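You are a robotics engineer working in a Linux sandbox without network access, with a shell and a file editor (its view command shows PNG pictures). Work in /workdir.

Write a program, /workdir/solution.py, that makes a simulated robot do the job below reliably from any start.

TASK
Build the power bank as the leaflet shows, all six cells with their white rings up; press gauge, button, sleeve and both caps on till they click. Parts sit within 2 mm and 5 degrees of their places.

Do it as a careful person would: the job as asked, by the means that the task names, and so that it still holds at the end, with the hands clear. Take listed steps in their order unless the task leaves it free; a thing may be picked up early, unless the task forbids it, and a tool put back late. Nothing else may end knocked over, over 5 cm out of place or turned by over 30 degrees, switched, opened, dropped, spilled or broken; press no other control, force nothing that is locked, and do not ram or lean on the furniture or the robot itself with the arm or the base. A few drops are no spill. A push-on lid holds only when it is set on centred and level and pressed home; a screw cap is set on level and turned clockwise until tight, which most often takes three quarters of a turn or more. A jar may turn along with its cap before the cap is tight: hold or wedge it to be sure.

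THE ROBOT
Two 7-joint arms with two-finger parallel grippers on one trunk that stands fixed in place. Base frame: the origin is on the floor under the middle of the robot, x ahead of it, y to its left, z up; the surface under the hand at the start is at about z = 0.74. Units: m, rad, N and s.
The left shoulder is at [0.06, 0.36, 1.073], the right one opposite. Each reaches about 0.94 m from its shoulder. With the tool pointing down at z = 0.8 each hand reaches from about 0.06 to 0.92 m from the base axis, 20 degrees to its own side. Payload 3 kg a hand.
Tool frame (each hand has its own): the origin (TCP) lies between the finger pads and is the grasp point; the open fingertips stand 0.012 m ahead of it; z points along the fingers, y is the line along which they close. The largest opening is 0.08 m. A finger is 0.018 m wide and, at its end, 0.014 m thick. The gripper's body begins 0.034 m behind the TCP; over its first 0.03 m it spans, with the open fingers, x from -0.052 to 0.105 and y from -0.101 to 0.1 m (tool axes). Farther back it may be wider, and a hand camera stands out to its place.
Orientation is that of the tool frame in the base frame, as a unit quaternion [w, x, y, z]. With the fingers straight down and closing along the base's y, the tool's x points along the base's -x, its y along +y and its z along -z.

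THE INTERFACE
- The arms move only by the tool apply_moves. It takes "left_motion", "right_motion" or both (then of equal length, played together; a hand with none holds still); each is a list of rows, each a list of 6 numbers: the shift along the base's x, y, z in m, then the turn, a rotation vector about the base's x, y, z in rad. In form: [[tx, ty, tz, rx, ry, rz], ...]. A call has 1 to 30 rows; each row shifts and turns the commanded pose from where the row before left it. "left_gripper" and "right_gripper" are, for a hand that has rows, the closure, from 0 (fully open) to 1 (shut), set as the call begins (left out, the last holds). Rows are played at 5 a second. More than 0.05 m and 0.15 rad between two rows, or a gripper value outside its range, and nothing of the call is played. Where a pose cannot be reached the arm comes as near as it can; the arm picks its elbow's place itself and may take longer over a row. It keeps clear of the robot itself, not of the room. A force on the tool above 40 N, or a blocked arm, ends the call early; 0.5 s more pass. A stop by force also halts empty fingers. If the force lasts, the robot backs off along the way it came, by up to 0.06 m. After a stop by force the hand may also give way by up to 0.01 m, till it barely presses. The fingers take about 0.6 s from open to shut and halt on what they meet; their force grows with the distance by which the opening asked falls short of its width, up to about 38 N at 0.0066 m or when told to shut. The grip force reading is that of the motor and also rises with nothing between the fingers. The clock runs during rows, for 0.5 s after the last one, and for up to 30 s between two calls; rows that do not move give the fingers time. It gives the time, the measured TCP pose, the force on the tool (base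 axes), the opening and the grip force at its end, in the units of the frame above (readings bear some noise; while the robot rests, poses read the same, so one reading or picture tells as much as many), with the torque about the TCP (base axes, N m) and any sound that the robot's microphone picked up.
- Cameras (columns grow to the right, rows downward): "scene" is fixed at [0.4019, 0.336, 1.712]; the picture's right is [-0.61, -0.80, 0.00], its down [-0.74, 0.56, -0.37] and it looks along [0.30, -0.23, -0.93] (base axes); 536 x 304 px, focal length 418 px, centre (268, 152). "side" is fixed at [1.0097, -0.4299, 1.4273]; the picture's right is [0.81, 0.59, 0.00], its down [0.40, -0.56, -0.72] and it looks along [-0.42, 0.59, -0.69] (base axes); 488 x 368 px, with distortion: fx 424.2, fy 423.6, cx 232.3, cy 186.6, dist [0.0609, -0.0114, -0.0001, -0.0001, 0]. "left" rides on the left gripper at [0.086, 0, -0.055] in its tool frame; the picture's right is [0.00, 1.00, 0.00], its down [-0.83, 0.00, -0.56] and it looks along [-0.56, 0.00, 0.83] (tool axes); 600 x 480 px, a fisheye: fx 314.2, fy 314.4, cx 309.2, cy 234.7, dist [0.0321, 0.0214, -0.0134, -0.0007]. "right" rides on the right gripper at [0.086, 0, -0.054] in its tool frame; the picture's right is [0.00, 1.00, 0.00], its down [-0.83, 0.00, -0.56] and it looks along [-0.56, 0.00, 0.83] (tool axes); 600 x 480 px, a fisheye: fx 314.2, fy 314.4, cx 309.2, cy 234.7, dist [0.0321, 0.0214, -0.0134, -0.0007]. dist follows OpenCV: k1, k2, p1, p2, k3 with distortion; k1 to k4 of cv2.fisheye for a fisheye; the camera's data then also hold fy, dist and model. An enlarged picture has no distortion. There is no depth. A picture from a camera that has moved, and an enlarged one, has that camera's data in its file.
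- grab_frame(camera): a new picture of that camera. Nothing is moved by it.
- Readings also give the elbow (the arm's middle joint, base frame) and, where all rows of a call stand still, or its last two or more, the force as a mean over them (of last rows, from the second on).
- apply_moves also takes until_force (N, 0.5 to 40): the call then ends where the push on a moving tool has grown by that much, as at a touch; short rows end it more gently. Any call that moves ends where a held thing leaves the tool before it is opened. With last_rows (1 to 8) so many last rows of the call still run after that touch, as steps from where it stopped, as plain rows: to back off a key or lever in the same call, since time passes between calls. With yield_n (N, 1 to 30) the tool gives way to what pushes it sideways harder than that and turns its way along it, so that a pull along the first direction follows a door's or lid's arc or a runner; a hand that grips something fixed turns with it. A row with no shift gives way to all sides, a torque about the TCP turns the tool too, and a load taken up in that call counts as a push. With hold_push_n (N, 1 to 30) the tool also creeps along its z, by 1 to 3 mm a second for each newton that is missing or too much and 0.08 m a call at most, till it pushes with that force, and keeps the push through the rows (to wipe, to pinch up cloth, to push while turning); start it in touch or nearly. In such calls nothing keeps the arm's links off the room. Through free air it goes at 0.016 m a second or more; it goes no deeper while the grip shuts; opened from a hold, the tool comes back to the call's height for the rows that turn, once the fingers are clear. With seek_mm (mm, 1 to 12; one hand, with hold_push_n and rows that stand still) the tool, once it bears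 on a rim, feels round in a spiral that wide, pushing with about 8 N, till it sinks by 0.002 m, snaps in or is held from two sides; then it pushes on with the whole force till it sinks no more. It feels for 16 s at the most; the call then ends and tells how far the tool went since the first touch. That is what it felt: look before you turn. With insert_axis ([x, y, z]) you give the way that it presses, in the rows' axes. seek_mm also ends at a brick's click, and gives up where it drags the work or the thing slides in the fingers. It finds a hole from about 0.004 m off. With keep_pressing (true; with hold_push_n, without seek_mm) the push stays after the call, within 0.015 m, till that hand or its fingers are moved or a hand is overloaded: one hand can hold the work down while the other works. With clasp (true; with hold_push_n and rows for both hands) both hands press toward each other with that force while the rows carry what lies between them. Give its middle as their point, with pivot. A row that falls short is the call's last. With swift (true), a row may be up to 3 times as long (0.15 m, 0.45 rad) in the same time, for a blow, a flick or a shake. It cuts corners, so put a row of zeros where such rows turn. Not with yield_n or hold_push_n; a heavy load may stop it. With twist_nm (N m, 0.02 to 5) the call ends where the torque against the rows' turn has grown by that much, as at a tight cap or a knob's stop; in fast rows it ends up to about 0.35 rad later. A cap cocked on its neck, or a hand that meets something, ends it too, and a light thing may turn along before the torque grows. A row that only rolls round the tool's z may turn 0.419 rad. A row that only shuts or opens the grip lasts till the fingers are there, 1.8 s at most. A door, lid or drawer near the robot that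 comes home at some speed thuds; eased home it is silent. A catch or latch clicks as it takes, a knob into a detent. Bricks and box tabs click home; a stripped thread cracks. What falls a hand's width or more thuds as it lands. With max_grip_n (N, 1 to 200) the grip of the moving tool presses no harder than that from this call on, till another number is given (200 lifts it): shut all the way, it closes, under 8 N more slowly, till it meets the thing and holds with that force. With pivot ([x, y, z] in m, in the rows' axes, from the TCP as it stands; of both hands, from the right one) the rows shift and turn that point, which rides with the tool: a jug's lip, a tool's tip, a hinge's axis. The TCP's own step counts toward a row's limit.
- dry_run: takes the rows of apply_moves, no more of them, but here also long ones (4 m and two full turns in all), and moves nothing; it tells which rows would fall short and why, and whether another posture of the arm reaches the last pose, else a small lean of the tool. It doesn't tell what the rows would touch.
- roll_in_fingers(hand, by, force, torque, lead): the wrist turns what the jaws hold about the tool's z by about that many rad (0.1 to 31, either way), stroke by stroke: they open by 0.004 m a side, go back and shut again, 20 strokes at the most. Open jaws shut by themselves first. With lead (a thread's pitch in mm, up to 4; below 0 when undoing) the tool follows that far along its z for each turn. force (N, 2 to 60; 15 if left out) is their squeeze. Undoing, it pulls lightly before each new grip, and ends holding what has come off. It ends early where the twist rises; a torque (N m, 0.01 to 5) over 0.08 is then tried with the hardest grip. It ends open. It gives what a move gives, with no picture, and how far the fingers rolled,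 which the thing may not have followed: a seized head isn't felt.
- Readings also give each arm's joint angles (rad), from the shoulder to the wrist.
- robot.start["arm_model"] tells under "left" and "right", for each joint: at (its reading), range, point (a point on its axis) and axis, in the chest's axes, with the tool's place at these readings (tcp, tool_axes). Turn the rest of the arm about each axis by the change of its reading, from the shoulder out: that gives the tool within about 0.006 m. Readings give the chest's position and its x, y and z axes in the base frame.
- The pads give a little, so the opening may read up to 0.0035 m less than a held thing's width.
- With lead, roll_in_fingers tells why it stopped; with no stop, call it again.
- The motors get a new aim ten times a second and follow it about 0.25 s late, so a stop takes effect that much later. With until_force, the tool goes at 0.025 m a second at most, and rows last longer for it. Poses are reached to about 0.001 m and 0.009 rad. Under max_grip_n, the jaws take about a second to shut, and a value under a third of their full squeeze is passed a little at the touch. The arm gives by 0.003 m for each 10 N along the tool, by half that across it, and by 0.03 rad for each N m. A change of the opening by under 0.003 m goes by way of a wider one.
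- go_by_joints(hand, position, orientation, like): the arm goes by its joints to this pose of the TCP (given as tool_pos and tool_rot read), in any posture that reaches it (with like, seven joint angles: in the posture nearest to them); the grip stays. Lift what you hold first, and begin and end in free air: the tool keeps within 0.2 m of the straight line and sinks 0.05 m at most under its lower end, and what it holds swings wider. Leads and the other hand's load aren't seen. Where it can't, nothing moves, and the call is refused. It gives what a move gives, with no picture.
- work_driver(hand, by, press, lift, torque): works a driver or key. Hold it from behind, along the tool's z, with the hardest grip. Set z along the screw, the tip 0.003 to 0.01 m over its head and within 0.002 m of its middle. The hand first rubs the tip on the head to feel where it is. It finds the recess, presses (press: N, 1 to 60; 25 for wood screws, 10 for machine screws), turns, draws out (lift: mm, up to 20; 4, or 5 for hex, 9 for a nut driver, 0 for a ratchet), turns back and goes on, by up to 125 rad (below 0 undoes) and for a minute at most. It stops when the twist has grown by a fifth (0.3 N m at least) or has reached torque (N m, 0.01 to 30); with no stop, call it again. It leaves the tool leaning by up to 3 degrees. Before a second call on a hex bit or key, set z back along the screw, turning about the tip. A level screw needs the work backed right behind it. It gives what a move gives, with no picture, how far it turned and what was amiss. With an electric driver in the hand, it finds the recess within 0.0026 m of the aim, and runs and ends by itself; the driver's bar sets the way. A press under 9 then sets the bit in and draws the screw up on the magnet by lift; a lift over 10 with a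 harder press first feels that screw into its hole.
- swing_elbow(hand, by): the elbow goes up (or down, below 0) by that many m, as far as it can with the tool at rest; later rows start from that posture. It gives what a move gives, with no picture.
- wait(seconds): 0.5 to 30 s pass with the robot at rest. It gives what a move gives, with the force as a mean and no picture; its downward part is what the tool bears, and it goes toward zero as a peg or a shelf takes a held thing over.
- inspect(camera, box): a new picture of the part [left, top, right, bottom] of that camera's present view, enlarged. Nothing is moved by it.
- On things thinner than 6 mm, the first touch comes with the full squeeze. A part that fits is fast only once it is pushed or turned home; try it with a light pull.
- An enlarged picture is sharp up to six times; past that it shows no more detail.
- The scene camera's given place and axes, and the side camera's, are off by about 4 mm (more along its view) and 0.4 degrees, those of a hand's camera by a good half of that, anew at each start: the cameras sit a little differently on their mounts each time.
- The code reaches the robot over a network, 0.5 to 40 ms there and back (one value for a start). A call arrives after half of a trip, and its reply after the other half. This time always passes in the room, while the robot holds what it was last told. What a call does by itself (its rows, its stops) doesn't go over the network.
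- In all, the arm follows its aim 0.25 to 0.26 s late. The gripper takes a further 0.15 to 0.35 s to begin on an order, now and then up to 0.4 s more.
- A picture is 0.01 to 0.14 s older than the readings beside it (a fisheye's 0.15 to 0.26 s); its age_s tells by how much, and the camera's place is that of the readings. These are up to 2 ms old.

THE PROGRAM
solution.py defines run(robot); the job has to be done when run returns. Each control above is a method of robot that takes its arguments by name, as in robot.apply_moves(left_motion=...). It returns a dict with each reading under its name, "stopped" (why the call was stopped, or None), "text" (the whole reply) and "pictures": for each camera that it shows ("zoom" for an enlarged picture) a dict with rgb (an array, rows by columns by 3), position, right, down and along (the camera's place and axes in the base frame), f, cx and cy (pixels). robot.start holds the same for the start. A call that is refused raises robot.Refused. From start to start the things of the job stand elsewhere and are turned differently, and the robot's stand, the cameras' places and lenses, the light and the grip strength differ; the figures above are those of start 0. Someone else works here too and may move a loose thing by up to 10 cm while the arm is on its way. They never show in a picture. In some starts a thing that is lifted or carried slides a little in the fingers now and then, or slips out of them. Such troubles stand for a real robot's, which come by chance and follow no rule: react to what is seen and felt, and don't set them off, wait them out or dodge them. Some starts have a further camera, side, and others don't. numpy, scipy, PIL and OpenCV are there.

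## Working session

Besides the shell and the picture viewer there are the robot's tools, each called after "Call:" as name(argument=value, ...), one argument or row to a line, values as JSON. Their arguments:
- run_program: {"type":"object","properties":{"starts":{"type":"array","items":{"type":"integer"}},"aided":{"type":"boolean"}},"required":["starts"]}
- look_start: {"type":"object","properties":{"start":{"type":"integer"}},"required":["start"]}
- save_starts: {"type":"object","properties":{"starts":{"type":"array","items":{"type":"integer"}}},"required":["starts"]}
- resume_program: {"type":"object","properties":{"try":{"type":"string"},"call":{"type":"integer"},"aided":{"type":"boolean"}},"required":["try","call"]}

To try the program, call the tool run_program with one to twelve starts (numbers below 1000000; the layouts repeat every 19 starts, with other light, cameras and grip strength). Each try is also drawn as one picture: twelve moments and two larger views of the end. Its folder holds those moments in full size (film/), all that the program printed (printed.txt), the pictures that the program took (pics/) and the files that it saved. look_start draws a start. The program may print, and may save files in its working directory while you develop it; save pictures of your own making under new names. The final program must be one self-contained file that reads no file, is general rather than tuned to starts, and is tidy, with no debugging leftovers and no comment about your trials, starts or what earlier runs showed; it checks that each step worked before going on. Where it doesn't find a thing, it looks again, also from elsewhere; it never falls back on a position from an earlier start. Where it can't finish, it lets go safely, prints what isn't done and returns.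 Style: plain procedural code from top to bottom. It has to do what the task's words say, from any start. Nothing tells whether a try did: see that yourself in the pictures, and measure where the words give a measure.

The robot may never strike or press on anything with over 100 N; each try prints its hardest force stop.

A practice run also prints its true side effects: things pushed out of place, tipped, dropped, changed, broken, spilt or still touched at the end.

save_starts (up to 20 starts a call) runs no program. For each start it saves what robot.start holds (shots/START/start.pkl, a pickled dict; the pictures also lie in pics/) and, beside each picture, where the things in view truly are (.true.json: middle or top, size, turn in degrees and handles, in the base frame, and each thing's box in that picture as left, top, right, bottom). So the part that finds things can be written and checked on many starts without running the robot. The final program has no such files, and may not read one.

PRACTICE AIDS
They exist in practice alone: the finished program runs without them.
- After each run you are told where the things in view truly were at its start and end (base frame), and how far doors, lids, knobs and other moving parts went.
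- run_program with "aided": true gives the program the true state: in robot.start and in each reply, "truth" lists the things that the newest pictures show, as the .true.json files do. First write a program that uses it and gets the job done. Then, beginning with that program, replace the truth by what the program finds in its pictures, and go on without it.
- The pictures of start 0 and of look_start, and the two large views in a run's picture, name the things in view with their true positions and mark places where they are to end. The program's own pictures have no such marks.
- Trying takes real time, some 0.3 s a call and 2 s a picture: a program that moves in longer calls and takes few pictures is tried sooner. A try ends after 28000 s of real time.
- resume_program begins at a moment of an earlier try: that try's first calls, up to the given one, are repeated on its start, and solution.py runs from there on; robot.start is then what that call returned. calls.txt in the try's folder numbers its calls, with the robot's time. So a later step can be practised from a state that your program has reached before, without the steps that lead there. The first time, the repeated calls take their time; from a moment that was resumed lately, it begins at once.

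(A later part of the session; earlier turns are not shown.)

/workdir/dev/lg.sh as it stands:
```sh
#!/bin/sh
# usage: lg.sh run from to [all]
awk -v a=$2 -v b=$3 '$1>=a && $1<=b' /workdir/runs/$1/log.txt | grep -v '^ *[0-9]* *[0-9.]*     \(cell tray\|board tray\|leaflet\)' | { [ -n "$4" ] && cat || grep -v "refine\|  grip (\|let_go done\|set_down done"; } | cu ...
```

```bash
cd /workdir; ls runs | tail -8; for d in runs/042_*; do echo == $d; grep -E "RING|TROUBLE|>>" $d/log.txt | cut -c1-170 | head -60; done
```

```text
041_start95012
041_start95013
041_start95015
041_start95018
042_start196
042_start570006
042_start95002
042_start95010
== runs/042_start196
  45   45.3   RING (682.26 117.85 740.01) yaw -2.57 tilt 0.01 before 0.00 evidence 1.44 4 False
  45   45.3   RING (615.08 166.23 740.01) yaw 7.31 tilt 0.01 before 0.00 evidence 0.86 5 False
  45   45.3   RING (721.79 345.14 745.01) yaw -55.97 tilt 0.01 before 0.00 evidence 1.60 6 False
  45   45.3   RING (553.84 365.53 740.01) yaw -25.15 tilt 0.00 before 0.00 evidence 0.82 3 False
  45   45.3   RING (712.22 452.14 749.11) yaw -8.29 tilt 90.00 before 0.00 evidence -0.06 9 True
  45   45.3   RING (683.93 502.79 740.00) yaw 9.58 tilt 0.00 before 0.00 evidence 1.33 4 False
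  73   93.0 >> The foot is in place.
 107  133.0 >> The green is in place.
 167  213.6 >> The grey is in place.
 174  225.3   RING (683.20 502.98 740.00) yaw 9.15 tilt 0.01 before 0.70 evidence 1.74 1 False
 178  227.7   RING (683.63 502.98 740.03) yaw 9.20 tilt 0.04 before 0.70 evidence 0.34 1 False
 217  275.8 >> The cell is in place.
 224  289.8   RING (710.84 453.39 750.75) yaw -122.45 tilt 90.04 before 0.06 evidence 0.00 2 False
 228  294.1   RING (710.65 452.49 749.06) yaw -95.80 tilt 90.00 before 0.06 evidence 0.00 1 False
 255  336.1   RING (697.19 5.25 745.01) yaw 119.39 tilt 0.01 before 0.06 evidence 1.76 1 False
 259  338.3   RING (697.83 4.79 745.02) yaw 119.52 tilt 0.06 before 0.70 evidence 0.43 1 False
 280  370.0 >> The cell is in place.
 288  383.5   RING (615.84 167.00 740.00) yaw 8.57 tilt 0.01 before 0.70 evidence 1.75 1 False
 292  385.8   RING (615.88 167.22 739.98) yaw 8.58 tilt 0.01 before 0.70 evidence 0.07 1 False
 312  418.0 >> The cell is in place.
 318  422.8   RING (683.02 118.62 740.00) yaw -1.93 tilt 0.01 before 0.70 evidence 1.75 1 False
 322  425.1   RING (683.16 118.46 740.04) yaw -1.96 tilt 0.04 before 0.70 evidence 0.37 1 False
 344  458.4 >> The cell is in place.
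 350  465.7   RING (553.26 367.00 740.00) yaw -23.65 tilt 0.00 before 0.70 evidence 1.73 1 False
 354  468.0   RING (553.64 367.18 740.05) yaw -23.59 tilt 0.05 before 0.70 evidence 0.33 1 False
 374  502.2 >> The cell is in place.
 380  510.8   RING (723.30 345.09 745.00) yaw -54.88 tilt 0.01 before 0.70 evidence 1.76 1 False
 384  512.7   RING (723.44 344.92 745.02) yaw -54.86 tilt 0.04 before 0.70 evidence 0.41 1 False
 404  546.8 >> The cell is in place.
 436  589.3 >> The red is in place.
 494  660.5 >> The yellow is in place.
 525  699.6 >> The blue is in place.
 618  849.3 >> The gauge is in place.
 649  884.8 >> The button is in place.
 705  959.6 >> The sleeve is in place.
 780 1084.5 >> The top cap is in place.
 850 1184.9 >> The dust cap is in place.
 852 1190.2 >> The power bank is built.
== runs/042_start570006
  47   48.5   RING (682.81 118.46 740.01) yaw -1.34 tilt 0.01 before 0.00 evidence 1.18 4 False
  47   48.5   RING (723.60 344.91 745.00) yaw -32.41 tilt 0.00 before 0.00 evidence 1.60 6 False
  47   48.5   RING (712.43 452.66 749.08) yaw 173.96 tilt 90.00 before 0.00 evidence 0.04 9 False
  47   48.5   RING (554.01 366.10 740.00) yaw -9.69 tilt 0.01 before 0.00 evidence 0.89 3 False
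  47   48.5   RING (615.74 166.68 740.01) yaw -9.03 tilt 0.01 before 0.00 evidence 0.99 5 False
  47   48.5   RING (683.64 502.44 740.00) yaw -10.38 tilt 0.01 before 0.00 evidence 1.24 4 False
  76   96.6 >> The foot is in place.
 120  147.2 >> The green is in place.
 185  230.4 >> The grey is in place.
 191  242.6   RING (723.43 344.74 745.00) yaw -30.92 tilt 0.02 before 0.70 evidence 1.74 1 False
 195  245.1   RING (723.66 345.03 745.02) yaw -30.86 tilt 0.06 before 0.70 evidence 0.37 1 False
 216  277.1 >> The cell is in place.
 222  285.9   RING (553.47 367.28 740.00) yaw -7.38 tilt 0.01 before 0.70 evidence 1.77 1 False
 226  288.3   RING (553.89 367.24 740.02) yaw -7.47 tilt 0.02 before 0.70 evidence 0.32 1 False
 247  323.5 >> The cell is in place.
 253  331.1   RING (616.33 167.38 740.00) yaw -7.05 tilt 0.02 before 0.70 evidence 1.77 1 False
 257  333.5   RING (616.50 167.38 740.00) yaw -7.03 tilt 0.05 before 0.70 evidence 0.31 1 False
 278  366.4 >> The cell is in place.
 287  382.0   RING (683.86 119.59 740.00) yaw 0.18 tilt 0.03 before 0.70 evidence 0.90 1 False
 291  384.3   RING (683.71 119.20 740.06) yaw -0.04 tilt 0.10 before 0.70 evidence -0.23 1 False
 312  417.3 >> The cell is in place.
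 322  434.5   RING (683.32 502.89 740.00) yaw -32.06 tilt 0.01 before 0.70 evidence 1.74 1 False
 326  436.8   RING (683.97 502.93 740.06) yaw -32.31 tilt 0.04 before 0.70 evidence 0.32 1 False
 350  475.7 >> The cell is in place.
 357  485.7   RING (712.55 452.48 749.15) yaw -88.94 tilt 90.00 before 0.04 evidence 0.06 2 False
 362  491.0   RING (712.50 451.60 749.01) yaw -95.73 tilt 89.99 before 0.10 evidence 0.96 1 False
 370  501.6   TROUBLE in take the cell is not between the fingers
 370  501.6 >> Trouble with the cell: the cell is not between the fingers.
 416  555.4   RING (718.03 449.27 749.08) yaw 172.80 tilt 90.00 before 0.00 evidence 0.05 11 False
 422  572.2   RING (718.17 449.39 749.15) yaw -120.68 tilt 90.00 before 0.05 evidence 0.06 2 False
 426  576.2   TROUBLE in take the cell has moved
 426  576.2 >> Trouble with the cell: the cell has moved.
 475  632.8   RING (633.61 479.91 749.12) yaw 132.54 tilt 90.00 before 0.00 evidence 0.02 6 False
 482  650.6   RING (633.87 479.33 749.09) yaw -139.31 tilt 89.99 before 0.02 evidence 0.06 2 False
 488  666.6   RING (682.25 520.48 749.20) yaw 40.42 tilt 90.01 before 0.07 evidence -0.08 1 True
 488  666.6   TROUBLE in take its ring is at the other end
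 488  666.6 >> Trouble with the cell: its ring is at the other end.
 540  728.5   RING (633.41 480.20 749.12) yaw 127.06 tilt 90.00 before 0.00 evidence 0.01 5 False
 547  746.5   RING (633.79 479.38 749.12) yaw -137.49 tilt 89.99 before 0.01 evidence 0.06 2 False
 551  750.5   RING (682.26 520.41 749.11) yaw 40.44 tilt 90.02 before 0.08 evidence -0.29 1 True
 551  750.5   TROUBLE in take its ring is at the other end
 551  750.5 >> Trouble with the cell: its ring is at the other end.
 600  808.9   RING (633.36 480.09 749.13) yaw 126.40 tilt 90.00 before 0.00 evidence 0.02 4 False
 606  823.9   RING (632.68 479.84 749.14) yaw -144.86 tilt 90.00 before 0.02 evidence 0.00 2 False
 610  827.9   RING (632.97 480.07 749.04) yaw -139.51 tilt 90.00 before 0.02 evidence 0.00 1 False
 639  872.5   RING (710.84 44.52 744.99) yaw 118.51 tilt 0.03 before 0.02 evidence 1.52 1 False
 644  875.6   RING (711.00 44.37 745.47) yaw 118.51 tilt 0.16 before 0.70 evidence -0.14 1 False
 665  907.4 >> The cell is in place.
 700  959.1 >> The red is in place.
 748 1020.3   TROUBLE in aim the yellow is not between the fingers
 748 1020.3 >> Trouble with the yellow: the yellow is not between the fingers.
 852 1157.8   TROUBLE in take the yellow is not between the fingers
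 852 1157.8 >> Trouble with the yellow: the yellow is not between the fingers.
 935 1264.1 >> The yellow is in place.
 966 1304.0 >> The blue is in place.
1000 1360.8 >> Trouble with the gauge: the left arm fell short.
1067 1472.2 >> The gauge is in place.
1104 1515.1 >> The button is in place.
1169 1599.1 >> The sleeve is in place.
1244 1705.1 >> The top cap is in place.
== runs/042_start95002
  44   43.8   RING (655.52 333.74 744.97) yaw -27.37 tilt 0.00 before 0.00 evidence 1.21 3 False
  44   43.8   RING (616.58 477.47 740.00) yaw 12.28 tilt 0.01 before 0.00 evidence 1.02 6 False
  44   43.8   RING (693.20 124.82 740.00) yaw -10.80 tilt 0.01 before 0.00 evidence 1.66 4 False
  44   43.8   RING (583.67 225.30 744.94) yaw -0.27 tilt 0.01 before 0.00 evidence 0.85 5 False
  44   43.8   RING (795.67 492.46 740.01) yaw 1.80 tilt 0.01 before 0.00 evidence 0.81 8 False
  44   43.8   RING forced (850.15 286.97 745.68) yaw 89.85 tilt 40.34 evidence 0.00 3
  61   79.8   TROUBLE in set_down the foot is not between the fingers
  61   79.8 >> Trouble with the foot: the foot is not between the fingers.
 103  127.8   RING (693.60 125.12 740.00) yaw -2.15 tilt 0.00 before 0.00 evidence 1.32 4 False
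 103  127.8   RING (795.55 492.39 740.01) yaw -6.98 tilt 0.01 before 0.00 evidence 0.97 7 False
 103  127.8   RING (655.61 333.53 744.98) yaw -6.53 tilt 0.00 before 0.00 evidence 1.18 3 False
 103  127.8   RING (616.41 477.55 740.00) yaw 5.27 tilt 0.01 before 0.00 evidence 0.88 5 False
 103  127.8   RING (583.89 225.37 744.96) yaw 8.44 tilt 0.01 before 0.00 evidence 0.55 5 False
 103  127.8   RING forced (849.69 286.98 746.03) yaw 99.08 tilt 40.54 evidence 0.00 3
 129  164.9 >> The foot is in place.
 163  211.6 >> The green is in place.
 200  259.6 >> The grey is in place.
 205  271.1   RING forced (850.26 287.17 745.75) yaw 168.77 tilt 40.32 evidence 0.00 1
 209  273.7   RING forced (849.80 287.27 745.56) yaw -179.65 tilt 40.44 evidence -0.18 1
 235  317.2   RING (612.18 -103.04 744.98) yaw -145.44 tilt 0.01 before 0.70 evidence 1.79 1 False
 239  319.5   RING (612.33 -103.13 744.97) yaw -145.29 tilt 0.05 before 0.70 evidence 0.42 1 False
 260  347.6 >> The cell is in place.
 267  359.2   RING (692.98 125.29 740.00) yaw -7.10 tilt 0.01 before 0.70 evidence 1.75 1 False
 271  361.5   RING (693.34 125.06 740.06) yaw -7.11 tilt 0.05 before 0.70 evidence 0.34 1 False
 291  392.2 >> The cell is in place.
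 297  403.0   RING (655.39 334.06 744.98) yaw -5.67 tilt 0.01 before 0.70 evidence 1.75 1 False
 301  405.2   RING (655.86 334.14 745.35) yaw -5.67 tilt 0.08 before 0.70 evidence 0.37 1 False
 336  449.9 >> The cell is in place.
 343  460.0   RING (616.50 478.12 740.00) yaw 5.85 tilt 0.01 before 0.70 evidence 1.73 1 False
 347  462.1   RING (616.65 478.25 740.02) yaw 5.86 tilt 0.02 before 0.70 evidence 0.35 1 False
 369  498.4 >> The cell is in place.
 375  508.6   RING (795.28 492.33 740.00) yaw -7.09 tilt 0.01 before 0.70 evidence 1.50 1 False
 379  510.4   RING (795.07 492.48 739.99) yaw -7.01 tilt 0.01 before 0.70 evidence 0.31 1 False
 415  557.5 >> The cell is in place.
 421  565.2   RING (583.50 225.89 744.95) yaw 9.95 tilt 0.02 before 0.55 evidence 1.76 1 False
 425  567.2   RING (583.97 226.01 745.00) yaw 10.02 tilt 0.03 before 0.70 evidence 0.22 1 False
 446  599.8 >> The cell is in place.
 477  640.3 >> The red is in place.
 508  681.2 >> The yellow is in place.
 541  724.6 >> The blue is in place.
 675  893.1 >> The gauge is in place.
 705  926.0 >> The button is in place.
 741  967.5 >> The sleeve is in place.
 783 1029.2 >> The top cap is in place.
 815 1068.9 >> The dust cap is in place.
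 816 1073.4 >> The power bank is built.
== runs/042_start95010
  44   44.2   RING (642.53 288.10 746.16) yaw -25.57 tilt 0.31 before 0.00 evidence 1.15 3 False
  44   44.2   RING (945.04 485.10 740.00) yaw 11.50 tilt 0.00 before 0.00 evidence 0.44 5 False
  44   44.2   RING (627.20 187.43 740.00) yaw 10.73 tilt 0.01 before 0.00 evidence 0.53 6 False
  44   44.2   RING (583.13 426.82 744.98) yaw 0.20 tilt 0.01 before 0.00 evidence 0.21 6 False
  44   44.2   RING (623.06 503.55 740.00) yaw -0.81 tilt 0.00 before 0.00 evidence 1.11 4 False
  44   44.2   RING (570.77 519.10 740.00) yaw -5.35 tilt 0.00 before 0.00 evidence 0.83 4 False
  72   90.5 >> The foot is in place.
 116  139.8 >> The green is in place.
 165  202.9 >> The grey is in place.
 172  213.1   RING (622.24 505.29 740.00) yaw -8.72 tilt 0.02 before 0.70 evidence 1.78 1 False
 176  215.4   RING (622.28 505.04 739.99) yaw -8.74 tilt 0.07 before 0.70 evidence 0.41 1 False
 218  266.4 >> The cell is in place.
 224  272.9   RING (627.96 188.40 740.00) yaw 11.42 tilt 0.01 before 0.53 evidence 1.74 1 False
 228  275.0   RING (628.03 188.05 740.01) yaw 11.40 tilt 0.01 before 0.70 evidence 0.33 1 False
 263  319.1 >> The cell is in place.
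 270  328.1   RING (642.69 289.21 744.99) yaw -24.88 tilt 0.01 before 0.70 evidence 1.74 1 False
 274  330.1   RING (642.97 288.91 745.04) yaw -24.83 tilt 0.04 before 0.70 evidence 0.41 1 False
 297  365.2 >> The cell is in place.
 303  371.3   RING (583.47 427.98 744.97) yaw 0.69 tilt 0.01 before 0.21 evidence 1.74 1 False
 307  373.5   RING (583.55 428.13 744.97) yaw 0.69 tilt 0.01 before 0.70 evidence 0.38 1 False
 352  429.7 >> The cell is in place.
 358  437.5   RING (571.22 520.15 740.00) yaw -4.71 tilt 0.01 before 0.70 evidence 1.77 1 False
 362  439.5   RING (571.32 519.94 739.99) yaw -4.80 tilt 0.02 before 0.70 evidence 0.44 1 False
 396  485.1 >> The cell is in place.
 404  502.1   TROUBLE in examine the left arm fell short
 404  502.1 >> Trouble with the cell: the left arm fell short.
 414  520.1   RING (945.26 485.53 740.93) yaw 4.25 tilt 0.14 before 0.44 evidence 0.06 2 False
 418  524.2   RING (944.79 485.52 740.95) yaw 4.24 tilt 1.86 before 0.50 evidence 0.00 1 False
 442  559.7   RING (703.69 47.59 745.00) yaw -30.25 tilt 0.01 before 0.50 evidence 1.73 1 False
 446  561.8   RING (703.81 47.59 744.98) yaw -30.32 tilt 0.02 before 0.70 evidence 0.25 1 False
 465  591.2 >> The cell is in place.
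 496  632.9 >> The red is in place.
 539  678.5 >> The yellow is in place.
 573  722.6 >> The blue is in place.
 606  765.2 >> The gauge is in place.
 638  809.4 >> The button is in place.
 671  853.6 >> The sleeve is in place.
 741  966.5 >> The top cap is in place.
 786 1028.2 >> The dust cap is in place.
 787 1032.5 >> The power bank is built.
```

```bash
cd /workdir; grep -n "def ring_evidence" -A48 src/p5*; grep -n "def examine" -A110 src/p7*
```

```text
257:def ring_evidence(cell, views, things):
258-    """How clearly the views show a ring round the middle of a cell's top and none at its bottom; below 0 for the reverse.
259-
260-    Close and square views count most. A ring that shows counts for more than one that doesn't, since glare may hide it.
261-    """
262-    angles, evidence = np.arange(16) * np.pi / 8, 0.0
263-    circles = np.vstack([np.c_[np.cos(angles), np.sin(angles), 0 * angles] * radius * MM for radius in np.arange(2, 5.5, 0.25)])
264-    for end, way in enumerate((-1, 1)):
265-        points, outward = out_of(cell["pose"], circles + end * cell["shape"]["height"] * UP), way * cell["pose"][:3, 2]
266-        for view in views:
267-            sight = camera_of(view)[:3, 3] - points[0]
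268-            if unit(sight) @ outward > 0.35 and in_sight(view, points[::5] + MM * outward, without(things, cell)).all():
269-                contrast = np.ptp(np.median(np.log(sample(view, pixels_of(view, points))[:, 1]).reshape(-1, 16), 1))
270-                weight = (unit(sight) @ outward) ** 4 * (1 if norm(sight) < 0.22 else 0.3)
271-                evidence += way * weight * np.clip(contrast / 0.05 - 2, -1, 2)
272-    return evidence
273-
274-
275-def turn_ring_up(cell, views, things):
276-    """Turns a cell's pose over if these views, with what was seen before, put the ring at its bottom; tells whether it did."""
277-    evidence = cell.get("ring", 0.0) + ring_evidence(cell, views, things)
278-    cell["ring"] = min(abs(evidence), 0.7)
279-    if evidence < 0:
280-        cell["pose"] = turned_over(cell, (180, 0, 0))
281-    return evidence < 0
282-
283-
284-def may_have_tumbled(name):
285-    return name in FLAT and name in STATE["handled"]
286-
287-
288-def tell_sides(thing, views, radii, things):
289-    """Settles which way round a thing lies that looks much the same both ways."""
290-    if thing["name"] == "cell":
291-        turn_ring_up(thing, views, things)
292-    elif thing["name"] in TWINS:
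293-        choose_pose(thing, [turned_over(thing, angles) for angles in TWINS[thing["name"]]], views, radii, things)
294-
295-
296-def laid_flat(thing, things):
297-    """The thing as it would lie on the table, a tray or another thing, or None if it is far from that."""
298-    frame, centre = thing["pose"], middle(thing)
299-    axis = np.argmax(np.abs(frame[2, :3]))
300-    normal = frame[:3, axis] * np.sign(frame[2, axis])
301-    if KINDS[thing["name"]][1] == 0 and axis != 2:
302-        normal = unit(UP - frame[:3, 2] * frame[2, 2])
303-    rotation = turn(swing(normal, UP))
304-    flat = dict(thing, pose=pose(centre - rotation @ centre, rotation) @ frame)
305-    bottom = cloud(flat)[:, 2].min()
104:def examine(hand, thing):
105-    """Looks closely at a thing, from where the hand is and if need be from the side, and corrects its pose."""
106-    views, before = [look(hand, [thing], 14 * MM)], middle(thing)
107-    score = relocate(thing, views, NEAR)
108-    askew = not thing["flat"] or tilt_of(thing["pose"]) > 0.1
109-    doubtful = score < 0.5 or thing["name"] == "cell" and ring_evidence(thing, views, STATE["things"]) < 0.5
110-    if askew and thing["shape"]["half"].min() < 15 * MM or doubtful or "cap" in thing["name"]:
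111-        lean, yaw = tool_angles(hand, tool(hand))
112-        aside = viewpoint(hand, thing, [turn(lean) @ yawed(yaw + twist) @ DOWN for twist in (1.3, -1.3, 0.7, -0.7)], (0.55, 0.7))
113-        if aside is not None:
114-            travel(hand, aside)
115-            views.append(look(hand, [thing], 14 * MM))
116-        score = relocate(thing, views, LOOSE)
117-    if reconsider(thing, views, score) < 0.3:
118-        STATE["unsure"] = True
119-        STATE["mistakes"].append((thing["name"], before))
120-        raise Trouble(f"the {thing['name']} is not where it was")
121-    thing["views"] = views
122-
123-
124:def examine_anyhow(thing):
125-    """Looks closely at a thing with the nearer hand, turned in any way that suits the arm."""
126-    hand = min(HANDS, key=lambda each: norm(middle(thing) - SHOULDER[each]))
127-    use(hand)
128-    out = unit((middle(thing) - SHOULDER[hand]) * [1, 1, 0])
129-    goal = viewpoint(hand, thing, [turn(np.cross(out, UP) * lean) @ yawed(np.arctan2(out[1], out[0]) + twist) @ DOWN
130-                                   for lean in (0, 0.3, 0.6) for twist in (0, -0.7, 0.7)], (0.3, 0.5))
131-    if goal is None:
132-        raise Trouble(f"the {thing['name']} is out of reach")
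133-    travel(hand, goal)
134-    examine(hand, thing)
135-
136-
137-def approach_way(frame):
138-    """The most upright direction along which open fingers leave a grip."""
139-    return unit(UP - frame[:3, 1] * frame[2, 1])
140-
141-
142-def tips_below(frame, width, thing):
143-    """How far the fingertips reach down past the lowest point of the thing."""
144-    return cloud(thing)[:, 2].min() - out_of(frame, gripper_points(width, 0)[:, :3])[:, 2].min()
145-
146-
147-def close_on(hand, thing, width):
148-    """Shuts the fingers and gives their gap; a board's thin edges are gripped gently, lest they bite into the pads."""
149-    rows, force = (8, 20) if has_thin_edges(thing, width) else (5, 200)
150-    send(hand, [STILL] * rows, opening=0, max_grip_n=force)
151-    return float(reading(hand, "finger_gap"))
152-
153-
154-def take(plan):
155-    """Grips the thing of a plan and lifts it a little."""
156-    hand, thing, width = plan["hand"], plan["thing"], plan["grip"]["width"]
157-    frame = grip_frame(plan)
158-    hover = max(cloud(thing)[:, 2].max() - frame[2, 3] + 22 * MM, 10 * MM)
159-    travel(hand, shifted(frame, hover * approach_way(frame)), opening_for(width, plan["margin"]))
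160-    views, close = thing.pop("views"), look(hand, [thing])
161-    locate(thing, views + [close], (3, 1.5, 0.8), STATE["things"], NEAR)
162-    radii, slack = ((1.5, 0.8), STEADY) if thing["flat"] else ((3, 1.5, 0.8), NEAR)
163-    if refine([thing], [close], radii, STATE["things"], slack) < 0.25 and thing["marks"]:
164-        STATE["unsure"] = True
165-        raise Trouble(f"the {thing['name']} has moved")
166-    if thing["name"] == "cell" and turn_ring_up(thing, [close], STATE["things"]):
167-        raise Trouble("its ring is at the other end")
168-    frame = grip_frame(plan)
169-    room = headroom(ground(without(STATE["things"], thing)), frame[None], gripper_points(width, plan["margin"]) * [1, 1, 1, 0])[0]
170-    shallow = room < 1.15 * MM or thing["shape"]["height"] < 2 * MM and tips_below(frame, width, thing) < MM
171-    lowest = shifted(frame, np.clip(-room, 0, 3 * MM) * UP)
172-    just_over = shifted(frame, (hover - 7 * MM) * approach_way(frame))
173-    move(hand, [[shifted(frame, hover * approach_way(frame)), just_over]], 5 * MM, until_force=6)
174-    settle(hand, just_over, 1.2 * MM, 2 * MM)
175-    move(hand, [[shifted(lowest, 1.5 * MM * UP)]], 5 * MM, until_force=6)
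176-    settle(hand, shifted(lowest, shallow * MM * UP), 0.7 * MM, 0.6 * MM)
177-    if shallow:
178-        lower(hand, 3 * MM, 2, 0.5 * MM)
179-    gap = close_on(hand, thing, width)
180-    if not max(width - 4.5 * MM, MM) < gap < np.ptp(into(frame, cloud(thing))[:, 1]) + 2 * MM:
181-        send(hand, [STILL] * 4, opening=opening_for(width, plan["margin"]))
182-        STATE["unsure"] = True
183-        raise Trouble(f"the fingers missed the {thing['name']}")
184-    if thing["name"] in ("gauge", "button") and thing["flat"] and not shallow:
185-        lower(hand, 3 * MM, 2.5, 0.5 * MM)
186-    off = inverse(tool(hand)) @ frame
187-    grip = pose(off[:3, 3] * [1, 0, 1], turn(rotvec(off[:3, :3]) * [0, 1, 0])) @ inverse(plan["grip"]["tool"])
188-    STATE["held"] = {"hand": hand, "thing": thing, "grip": grip, "first_grip": grip, "width": max(width, gap), "up": frame[2, :3]}
189-    STATE["handled"].add(thing["name"])
190-    move(hand, [[shifted(STATE["aim"][hand], 12 * MM * UP)]], 6 * MM)
191-    if "seat" not in plan and thing["shape"]["radius"] > 0.03:
192-        check_grip(look(hand, [thing], 10 * MM), (2, 1, 0.5))
193-        if norm(rotvec((STATE["held"]["grip"] @ inverse(grip))[:3, :3])) > 0.17:
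194-            STATE["held"]["grip"] = grip
195-            lower(hand, 11 * MM, 3, 2 * MM)
196-            let_go(hand, plan["margin"])
197-            raise Trouble(f"the {thing['name']} swings in the fingers")
198-
199-
200-def check_grip(view, radii):
201-    """Finds how the held thing sits in the fingers: as it did, unless the view clearly shows that it has slid."""
202-    held, frame = STATE["held"], view["tool"]
203-    kept, slid, sunk = [dict(held["thing"], pose=shifted(frame @ held["grip"], -depth * UP)) for depth in (0, 0, 11 * MM)]
204-    others, slack = things_at_rest(), IN_GRIP * np.repeat([1, min(1, kept["shape"]["radius"] / 0.04) ** 2], 3)
205-    if kept["shape"]["radius"] < 0.02:
206-        slack[2] = 0.05 * MM if kept["name"] == "dust cap" else 0.1 * MM
207-    kept_score = refine([kept], [view], radii, others, slack, frame[:3, :3])
208-    slid_score, slid = max([(refine([each], [view], (7, 4, *radii), others, SLID, frame[:3, :3], tries=150), each)
209-                            for each in [slid, sunk][:1 + (kept["shape"]["height"] > 0.03)]], key=lambda fit: fit[0])
210-    swung = norm(rotvec((inverse(kept["pose"]) @ slid["pose"])[:3, :3]))
211-    share = 0.8 if swung < 0.2 else 0.5 if swung < 0.35 or kept["shape"]["radius"] > 0.02 else 0.0
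212-    has_slid = kept_score < share * slid_score and (slid_score - kept_score) * np.sqrt(slid["marks"]) > 2.2
213-    held["thing"]["pose"] = (slid if has_slid else kept)["pose"]
214-    held["grip"] = inverse(frame) @ held["thing"]["pose"]
215-
216-
217-def let_go(hand, margin):
218-    """Opens the fingers by that margin and draws them back."""
219-    held, STATE["held"] = STATE["held"], None
220-    send(hand, [STILL] * 5, opening=opening_for(held["width"], margin))
221-    frame = tool(hand)
222-    rise = max(cloud(held["thing"])[:, 2].max() - frame[2, 3] + 22 * MM, 10 * MM)
223-    move(hand, [[shifted(frame, rise * approach_way(frame))]], 0.01)
224-
225-
226-def set_down(goal, margin):
227-    """Sets the held thing down in that pose on the table."""
228-    held = STATE["held"]
229-    hand, thing = held["hand"], held["thing"]
230-    travel(hand, shifted(goal @ inverse(held["grip"]), 0.02 * UP))
231-    check_grip(look(hand, [thing], 10 * MM), (2, 1, 0.5))
232-    frame = goal @ inverse(held["grip"])
233-    frame[2, 3] += max(tips_below(frame, held["width"], dict(thing, pose=goal)), 0)
234-    move(hand, [[shifted(frame, 0.02 * UP)]], 4 * MM, until_force=4)
```

```bash
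cd /workdir; cat dev/exp_ring.py; cat build.sh; grep -n "def reconsider" -B32 -A22 src/p7* src/p5*| cut -d- -f3- | head -120; grep -n "def secure" -B62 -A50 src/p7*
```

```text
_turn2 = turn_ring_up
def turn_ring_up(cell, views, things):
    if not TR.get('forced') and middle(cell)[0] > 0.85 and abs(cell['pose'][2, 2]) < 0.8:
        cell['force'] = True
        if cell['pose'][2, 2] < 0: cell['pose'] = turned_over(cell, (180, 0, 0))
    if cell.get('force') and stands(cell): cell['force'] = False; TR['forced'] = True; cell['ring'] = 0.7
    if cell.get('force'):
        log('RING forced', desc(cell['pose']), 'evidence %.2f' % ring_evidence(cell, views, things), len(views)); return False
    return _turn2(cell, views, things)
#!/bin/sh
cd /workdir; cat src/p*.py "$@" > solution.py; python3 -m py_compile solution.py
    if winding(hand) > 0.5 or not is_at(hand, HOME[hand], 0.02, 0.2):
        unwind(hand)


def use(hand):
    """Sends the other arm out of the way, and brings this one into its usual posture if it is far from that."""
    go_home(other(hand))
    if winding(hand) > 1.8:
        go_home(hand)
    STATE["hand"] = hand


def viewpoint(hand, thing, rotations, slants):
    """The first tool pose in easy reach from which the camera sees the thing at one of these slants, or None."""
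    distance = 0.135 + 1.2 * thing["shape"]["radius"]
    offsets = [distance * np.array([np.sin(slant), 0, -np.cos(slant)]) - STATE["mount"][hand][:3, 3] for slant in slants]
    frames = np.array([pose(middle(thing) + rotation @ offset, rotation) for rotation in rotations for offset in offsets])
    rises = np.maximum(shortfall(hand, frames), 0)
    frames[:, 2, 3] += rises
    return next(iter(frames[(rises < 0.1) & (strain(hand, frames) < 1)]), None)


def go_over(hand, thing, frame, opening=None):
    """Goes where the camera looks down on the thing, with the tool turned as in that pose."""
    goal = viewpoint(hand, thing, [frame[:3, :3]], (0.2, 0.3, 0.4, 0.5, 0.1))
    travel(hand, shifted(frame, 0.07 * UP) if goal is None else goal, opening)


def floor_under(thing):
    return heights_at(ground([each for each in STATE["things"] if "tray" in each["name"]]), middle(thing))


src/p7_act.py:81:def reconsider(thing, views, score):
    """Tries the other ways in which a thing that was fitted with that score may lie, and gives its new score."""
    things = STATE["things"]
    if thing["shape"]["radius"] < 0.02 and (score < 0.6 or not thing["flat"]):
        place, floor = np.r_[middle(thing)[:2], 0], max(floor_under(thing), cloud(thing)[:, 2].min() - 2 * MM)
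        choose_pose(thing, [shifted(resting(thing["name"], yawed(yaw) @ turn(np.radians([*rest, 0])), floor)["pose"], place)
                            for rest in KINDS[thing["name"]][3] for yaw in np.arange(12) * np.pi / 6], views, (5, 2.5, 1), things)
        score = locate(thing, views, (4, 2, 1), things)
    if may_have_tumbled(thing["name"]):
        choose_pose(thing, [turned_over(thing, angles) for angles in 180 * np.eye(3)], views, (7, 4, 2, 1), things)
        score = locate(thing, views, (4, 2, 1), things)
    tell_sides(thing, views, (2, 1), things)
    return score


def relocate(thing, views, slack):
    """Fits a thing to the views, as having kept its place or as having moved, whichever scores better."""
    twins, others = [dict(thing), dict(thing)], without(STATE["things"], thing)
    scores = [locate(twin, views, radii, others, slack) for twin, radii in zip(twins, ((7, 4, 2, 1), (2, 1)))]
    thing.update(twins[np.argmax(scores)])
    return max(scores)


464-def grip_sleeve(hand, tips, yaws, push=0.0, lift=0.0):
465-    """Grips the sleeve with the fingertips at that height (mm); unless it snaps, lifts it so far and pushes it down."""
466-    frame, snaps = over_part(hand, member("sleeve")["pose"], tips, yaws), STATE["snaps"]
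467-    above, opening = shifted(frame, (110 - tips) * MM * UP), 0.066 if 90 in yaws else 0.08
468-    travel(hand, above, opening)
469-    move(hand, [[STATE["aim"][hand]], [frame]], 8 * MM, until_force=5)
470-    send(hand, [STILL] * 7, opening=0)
471-    if push and STATE["snaps"] == snaps:
472-        send(hand, [[0, 0, lift, 0, 0, 0], STILL, STILL])
473-        bear_down(hand, push)
474-    send(hand, [STILL] * 5, opening=opening)
475-    move(hand, [[above]], 0.012)
476-    STATE["popped"] &= STATE["snaps"] == snaps
477-
478-
479-def level_top_cap(hand):
480-    """Presses the top cap flush; if it has caught too high, squeezes the sleeve round it till it pops free."""
481-    cap = member("top cap")
482-    flush = floor_under(cap) + 88.4 * MM
483-    for _ in range(2):
484-        if press_home(hand, cap, cap["pose"], 0, 1) < flush or open_joints() == 0:
485-            return
486-        if STATE["popped"]:
487-            grip_sleeve(hand, 55, (90, 270), 9)
488-        before = open_joints()
489-        for number in range(20):
490-            if open_joints() == before > 0:
491-                grip_sleeve(hand, 66, ((90, 270), (0, 180))[number % 2])
492-    press_home(hand, cap, cap["pose"], 0, 1)
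493-
494-
495-def close_joints(hand):
496-    """Snaps together what hasn't clicked yet, and what a push has popped apart; most likely that is the sleeve."""
497-    names, last = [each["name"] for each in STATE["stack"]], STATE["stack"][-1]
498-    for attempt in range(9):
499-        if open_joints() > 0 and "sleeve" in names and (STATE["popped"] or attempt > 2):
500-            grip_sleeve(hand, 55, (90, 270), 9, 3 * MM * (attempt % 4 == 3))
501-        if open_joints() > 0 and "dust cap" in names and attempt in (1, 5):
502-            level_top_cap(hand)
503-        if open_joints() > STATE["popped"] * (attempt % 2 == 0) and attempt < 7:
504-            press_home(hand, last, last["pose"], 18 + attempt, 10 * ("cap" in last["name"] and attempt % 3 > 0))
505-    if open_joints() > 0:
506-        STATE["undone"].append(f"a click with the {last['name']}")
507-    STATE.update(snaps=STATE["snaps"] + open_joints(), popped=False)
508-
509-
510-def insert(step, plan):
511-    """Puts the held part into its seat and lets it go."""
512-    hand, base = plan["hand"], member(step["base"])
513-    for spread in (0.6, 0.9, 1.2):
514-        seated = aim(step, plan)
515-        if not step["sunk"]:
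516-            seated[2, 3] = corners(base)[:, 2].max() + 12.6 * MM
517-            move(hand, [[shifted(seated, MM * UP)]], 3 * MM, until_force=4)
518-            settle(hand, seated, 0.25 * MM, 0.45 * MM)
519-        if not step["sunk"] or feel_in(step, hand, seated, spread * MM):
520-            return let_go(hand, TIGHT if step["name"] == "cell" else ROOMY)
521-        if spread == 0.9:
522-            check_stack(hand, base, seated)
523-    raise Trouble(f"the {step['name']} doesn't go in")
524-
525-
526:def secure(step, plan, snaps):
527-    """Checks a part that was let go in its seat; presses it home if it is askew, or if there are still only so many snaps."""
528-    hand, thing, base = plan["hand"], plan["thing"], member(step["base"])
529-    for attempt in range(3):
530-        if attempt and not step["sunk"]:
531-            square_up(hand, thing, base["pose"] @ plan["seat"], step["mouth"])
532-        elif (attempt or step["clicks"]) and STATE["snaps"] == snaps:
533-            press_home(hand, thing, base["pose"] @ plan["seat"], (16 if step["clicks"] else 7) + 3 * attempt,
534-                       10 * ("cap" in thing["name"] and not attempt))
535-        right = sits_right(step, plan)
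536-        if right or step["clicks"] and STATE["snaps"] > snaps:
537-            thing.update(step=step, pose=thing["pose"] if right else base["pose"] @ plan["seat"])
538-            STATE["stack"].append(thing)
539-            return close_joints(hand)
540-    raise Trouble(f"the {thing['name']} doesn't sit right")
541-
542-
```

```bash
cd /workdir; cat src/p8*; W=170 dev/lg.sh 042_start95002 200 262 | head -70
```

```text
# ---------------------------------------------------------------- the job

def new_step(name, base, place, mouth, grips, turns=(0, 180), sunk=1.2, rest=0.0, clear=0.0, leeway=3.5, push=10.0,
             guides=None, clicks=False):
    """A step of the leaflet; lengths in mm.

    The part goes to that place of its base. Mouth, sunk, rest and clear are heights over this seat: where it begins to go
    in, where it is surely in (0 for a part that is dropped in), where the fingers stop pushing it, and where it is clear
    of the stack. It may slide in the fingers by the leeway, and they push it in with that force at the most. The guides
    are the parts by which its seat is found.
    """
    seats = np.array([pose(np.array(place) * MM, yawed(np.radians(yaw))) for yaw in turns])
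    return {"name": name, "base": base, "seats": seats, "mouth": mouth * MM, "rest": rest * MM, "clear": max(clear, mouth) * MM,
            "leeway": leeway * MM, "push": push, "grips": [upright_grip(*grip) for grip in grips], "guides": guides or [base],
            "sunk": sunk * MM, "clicks": clicks}


def edge_grips(width, length, *heights):
    return [(0, 0, tips, yaw, size, 0.5 * number + (yaw == 0))
            for number, tips in enumerate(heights) for yaw, size in ((90, width), (0, length))]


def leaflet_steps():
    """The cells go in in an order, and with the fingers turned and set off, so that these pass the cells already there."""
    cells = [(-10.5, 0, 180, 0), (10.5, 0, 0, 2), (-10.5, 21, 90, 2), (-10.5, -21, -90, 2),
             (10.5, 21, 45, 5), (10.5, -21, -45, 5)]
    green = new_step("green", "foot", (0, 0, 3), 7, edge_grips(44, 65, -2.0, 0.5), sunk=0)
    return [
        {"name": "foot", "next": green},
        green,
        new_step("grey", "foot", (0, 0, 4.9), 5.1, edge_grips(44, 65, 7)),
        *[new_step("cell", "grey", (x, y, 1.6), 10, [(offset, 0, 49, 0, 18.3)], turns=[outward], leeway=2.5)
          for x, y, outward, offset in cells],
        new_step("red", "grey", (0, 0, 58.6), 8, edge_grips(44, 65, 1.8, 5.8), guides=["cell", "grey"], leeway=5),
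        new_step("yellow", "red", (0, 0, 9.6), 5.6, edge_grips(43, 64, -1.9, 0.4), sunk=3.2, rest=1.9),
        new_step("blue", "red", (0, 0, 10.7), 4.5, [(0, 23, 5.5, 90, 15.4), (0, 23, 5.5, 0, 8, 1), (0, 0, 0.4, 90, 43, 2)],
                 guides=["red", "yellow"]),
        new_step("gauge", "blue", (0, 0, 1.6), 2, [(0, 0, 4.5, 90, 26), (0, 0, 5.8, 90, 26, 0.7)], sunk=-0.5, clicks=True),
        new_step("button", "blue", (*SWITCH_PLACE, 4.8), 2.7, [(0, 0, 3.2, 0, 10), (0, 0, 5.8, 0, 10, 0.7)],
                 turns=(90, 270), sunk=-0.5, clicks=True),
        new_step("sleeve", "foot", (0, 0, 4), 6, edge_grips(52.3, 73.3, 66), clear=87, leeway=8, clicks=True),
        new_step("top cap", "sleeve", (0, 0, 76), 10.5, edge_grips(52.2, 73.2, 4), sunk=3.5, rest=4.5, clicks=True),
        new_step("dust cap", "blue", (*PORT_PLACE, 7.4), 5.3, [(0, 0, 10.5, 90, 12), (0, 0, 10.5, 0, 4, 1)],
                 sunk=1.9, rest=0.5, push=7, guides=["blue", "top cap"], clicks=True),
    ]


def is_in_reach(plan):
    """Asks the arm whether it can follow a plan, and notes the pose that it can't take."""
    hand, goals = plan["hand"], []
    for frame in [grip_frame(plan)] + ([plan["goal"] @ plan["grip"]["tool"]] if "goal" in plan else []):
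        goals += [shifted(frame, 0.07 * UP), frame, shifted(frame, 0.07 * UP)]
        if not reaches(hand, goals):
            STATE["failures"].append((hand, frame, 5.0))
            return False
    return True


def do_step(step):
    """Moves things till the step's part is in its place."""
    checked_by = None
    for _ in range(24):
        targets = [thing for thing in loose_things() if thing["name"] == step["name"]]
        plan = targets and (near_seat(step, targets, 3 * MM) or next_transfer(step, targets) or near_seat(step, targets, 14 * MM))
        if not plan:
            unexamined = [thing for thing in targets if "views" not in thing]
            if not unexamined:
                STATE["unsure"] = True
                raise Trouble(f"there is no way to take the {step['name']}" if targets else f"the {step['name']} was not found")
            examine_anyhow(unexamined[0])
            continue
        hand, thing = plan["hand"], plan["thing"]
        if "grip" not in plan:
            del thing["views"]
            return secure(step, plan, STATE["snaps"] + min(open_joints(), 0))
        use(hand)
        if not is_in_reach(plan):
            continue
        if "shift" in plan:
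            slide_stack(plan)
            continue
        if "seat" in plan and checked_by != hand:
            check_stack(hand, member(step["base"]), plan["goal"] @ plan["grip"]["tool"])
            checked_by = hand
        STATE["trying"] = [(hand, grip_frame(plan), 0.7)]
        if not any(view["hand"] == hand for view in thing.get("views", [])):
            go_over(hand, thing, grip_frame(plan), opening_for(plan["grip"]["width"], plan["margin"]))
            examine(hand, thing)
            continue
        take(plan)
        if "seat" in plan:
            snaps = STATE["snaps"]
            insert(step, plan)
            return secure(step, plan, snaps)
        if "goal" not in plan:
            hand_over()
            free_hand()
            continue
        set_down(plan["goal"], plan["put_margin"])
        if thing["name"] == step["name"] == "foot" and tilt_of(thing["pose"]) < 0.1:
            go_over(hand, thing, tool(hand))
            examine(hand, thing)
            if not thing["flat"] or tilt_of(thing["pose"]) > 0.1:
                STATE["mistakes"].append(("place", plan["goal"][:3, 3]))
                raise Trouble("the foot doesn't lie flat")
            thing["step"] = step
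            STATE["stack"].append(thing)
            return
    raise Trouble(f"the {step['name']} doesn't come nearer to its place")


def free_hand():
    """Sets down what is held on a free place: flat, or else with the tool leaning as it did when it took it."""
    held = STATE["held"]
    hand, thing, maps = held["hand"], held["thing"], obstacles(things_at_rest())
    move(hand, [[shifted(tool(hand), 0.015 * UP)]], 5 * MM)
    maps[TIGHT] = np.where(maps[TIGHT] < TABLE_Z + 6 * MM, maps[TIGHT] - 5 * MM, maps[TIGHT])
    axis = np.argmax(np.abs(thing["pose"][2, :3]))
    pick = {"hand": hand, "grip": {"tool": inverse(held["grip"]), "width": held["width"]}, "cost": 0.0}
    for fineness in (1, 3):
        for upward in (np.eye(3)[axis] * np.sign(thing["pose"][2, axis]), held["up"] @ held["grip"][:3, :3]):
            for plan in transfers([pick], *free_places(thing, upward, STATE["things"], [], fineness), maps):
                if reaches(hand, [plan["goal"] @ pick["grip"]["tool"]]):
                    return set_down(plan["goal"], plan["put_margin"])
    raise Trouble(f"there is no free place for the {thing['name']}")


def clear_hands():
    """Leaves both hands empty and away from the table."""
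    for attempt in range(4):
        try:
            if STATE["held"] and attempt < 3:
                free_hand()
            elif STATE["held"]:
                STATE["unsure"], hand = True, STATE["held"]["hand"]
                with suppress(Trouble):
                    travel(hand, pose(tool(hand)[:3, 3], yawed(tool_angles(hand, tool(hand))[1]) @ DOWN))
                lower(hand, tool(hand)[2, 3] - TABLE_Z, 3, 4 * MM)
                let_go(hand, TIGHT)
            for hand in (STATE["hand"], other(STATE["hand"])):
                go_home(hand)
            return
        except (Trouble, STATE["robot"].Refused) as trouble:
            print(f"While clearing the hands: {trouble}.")


def steps_left(steps):
    return without(steps, *[thing["step"] for thing in STATE["stack"]])


def build(steps):
    """Does the steps in their order, each again after a setback, till they are done or one has failed too often."""
    setbacks = {id(step): 0 for step in steps}
    while steps_left(steps) and max(setbacks.values()) < 7:
        step = steps_left(steps)[0]
        try:
            if STATE["unsure"] or setbacks[id(step)] > 1:
                survey()
                step = steps_left(steps)[0]
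            do_step(step)
            print(f"The {step['name']} is in place.")
        except (Trouble, STATE["robot"].Refused) as trouble:
            print(f"Trouble with the {step['name']}: {trouble}.")
            setbacks[id(step)] += 1
            STATE["failures"] += STATE.pop("trying", [])
            clear_hands()


def run(robot):
    begin(robot)
    for hand in HANDS:
        calibrate(hand)
    steps = leaflet_steps()
    build(steps)
    clear_hands()
    left = ", ".join(STATE["undone"] + [step["name"] for step in steps_left(steps)])
    print(f"Not done: {left}." if left else "The power bank is built.")
 200  259.6   SITS_RIGHT grey (680.96 -96.34 749.97) yaw 150.14 tilt 0.05 err [ 1.  -0.3 -0.2] yaw 0.1 T0 flat True 0.3s
 200  259.6 SECURE grey (680.96 -96.34 749.97) yaw 150.14 tilt 0.05 err [ 1.  -0.3 -0.2] yaw 0.1 T0 flat  0.3s
 200  259.6 >> The grey is in place.
 200  259.6 ==== STEP 3 cell real 178
 200  259.6 PLAN cell : cell left stage cost 5.7 from (849.69 286.98 746.03) yaw -179.93 tilt 40.54 to (611.25 -102.75 744.98) yaw -150.00 tilt 0.00 w 18 m 0.006 tool (88
 205  271.1   RING forced (850.26 287.17 745.75) yaw 168.77 tilt 40.32 evidence 0.00 1
 205  271.1 EXAMINE cell (850.26 287.17 745.75) yaw 168.77 tilt 40.32 err [1.3 0.3 0.5] yaw 77.8 T40   0.1s
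 205  271.1 PLAN cell : cell left stage cost 5.7 from (850.26 287.17 745.75) yaw -179.56 tilt 40.32 to (611.25 -102.75 744.98) yaw -150.00 tilt 0.00 w 18 m 0.006 tool (87
 209  273.7   RING forced (849.80 287.27 745.56) yaw -179.65 tilt 40.44 evidence -0.18 1
 216  282.4 TAKE cell (849.35 287.45 757.66) yaw -179.72 tilt 40.45 err [1.4 0.9 0.4] yaw 88.3 T40   0.1s
 225  298.8 PLAN cell : cell right seat cost 0.0 from (611.71 -103.40 744.98) yaw -150.00 tilt 0.00 to (690.06 -101.57 751.58) yaw -29.86 tilt 0.05 w 18 m 0.006 tool (611
 229  309.9 unwind done 
 233  313.9 CHECK_STACK grey (680.72 -96.49 749.98) yaw 149.89 tilt 0.06 err [ 0.7 -0.5 -0.2] yaw -0.1 T0 flat  0.1s
 235  317.2   RING (612.18 -103.04 744.98) yaw -145.44 tilt 0.01 before 0.70 evidence 1.79 1 False
 235  317.2 EXAMINE cell (612.18 -103.04 744.98) yaw -145.44 tilt 0.01 err [ 0.2 -0.   0.4] yaw -87.4 T0 flat  0.0s
 235  317.2 PLAN cell : cell right seat cost -0.2 from (612.18 -103.04 744.98) yaw -145.44 tilt 0.01 to (689.80 -101.76 751.59) yaw -30.11 tilt 0.06 w 18 m 0.006 tool (61
 239  319.5   RING (612.33 -103.13 744.97) yaw -145.29 tilt 0.05 before 0.70 evidence 0.42 1 False
 245  328.0 TAKE cell (612.06 -102.43 756.47) yaw 19.70 tilt 0.11 err [ 0.   0.6 -0.1] yaw 77.7 T0 flat  0.1s
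 252  335.6 AIM cell (690.12 -102.30 768.65) yaw -29.90 tilt 0.01 err [ 1.1 -0.3  0.1] yaw 77.1 T0 flat  0.2s
 254  341.4 feel_in done True
 260  347.6   SITS_RIGHT cell (691.36 -101.78 751.84) yaw -30.09 tilt 0.23 err [ 1.4 -0.7  0.3] yaw 77.9 T1 flat True 0.2s
 260  347.6 SECURE cell (691.36 -101.78 751.84) yaw -30.09 tilt 0.23 err [ 1.4 -0.7  0.3] yaw 77.9 T1 flat  0.2s
 260  347.6 >> The cell is in place.
 260  347.6 ==== STEP 4 cell real 222
 260  347.6 PLAN cell : cell left seat cost 0.2 from (693.60 125.12 740.00) yaw -2.15 tilt 0.00 to (672.06 -91.31 751.69) yaw 150.01 tilt 0.09 w 18 m 0.006 tool (691.69 1
```

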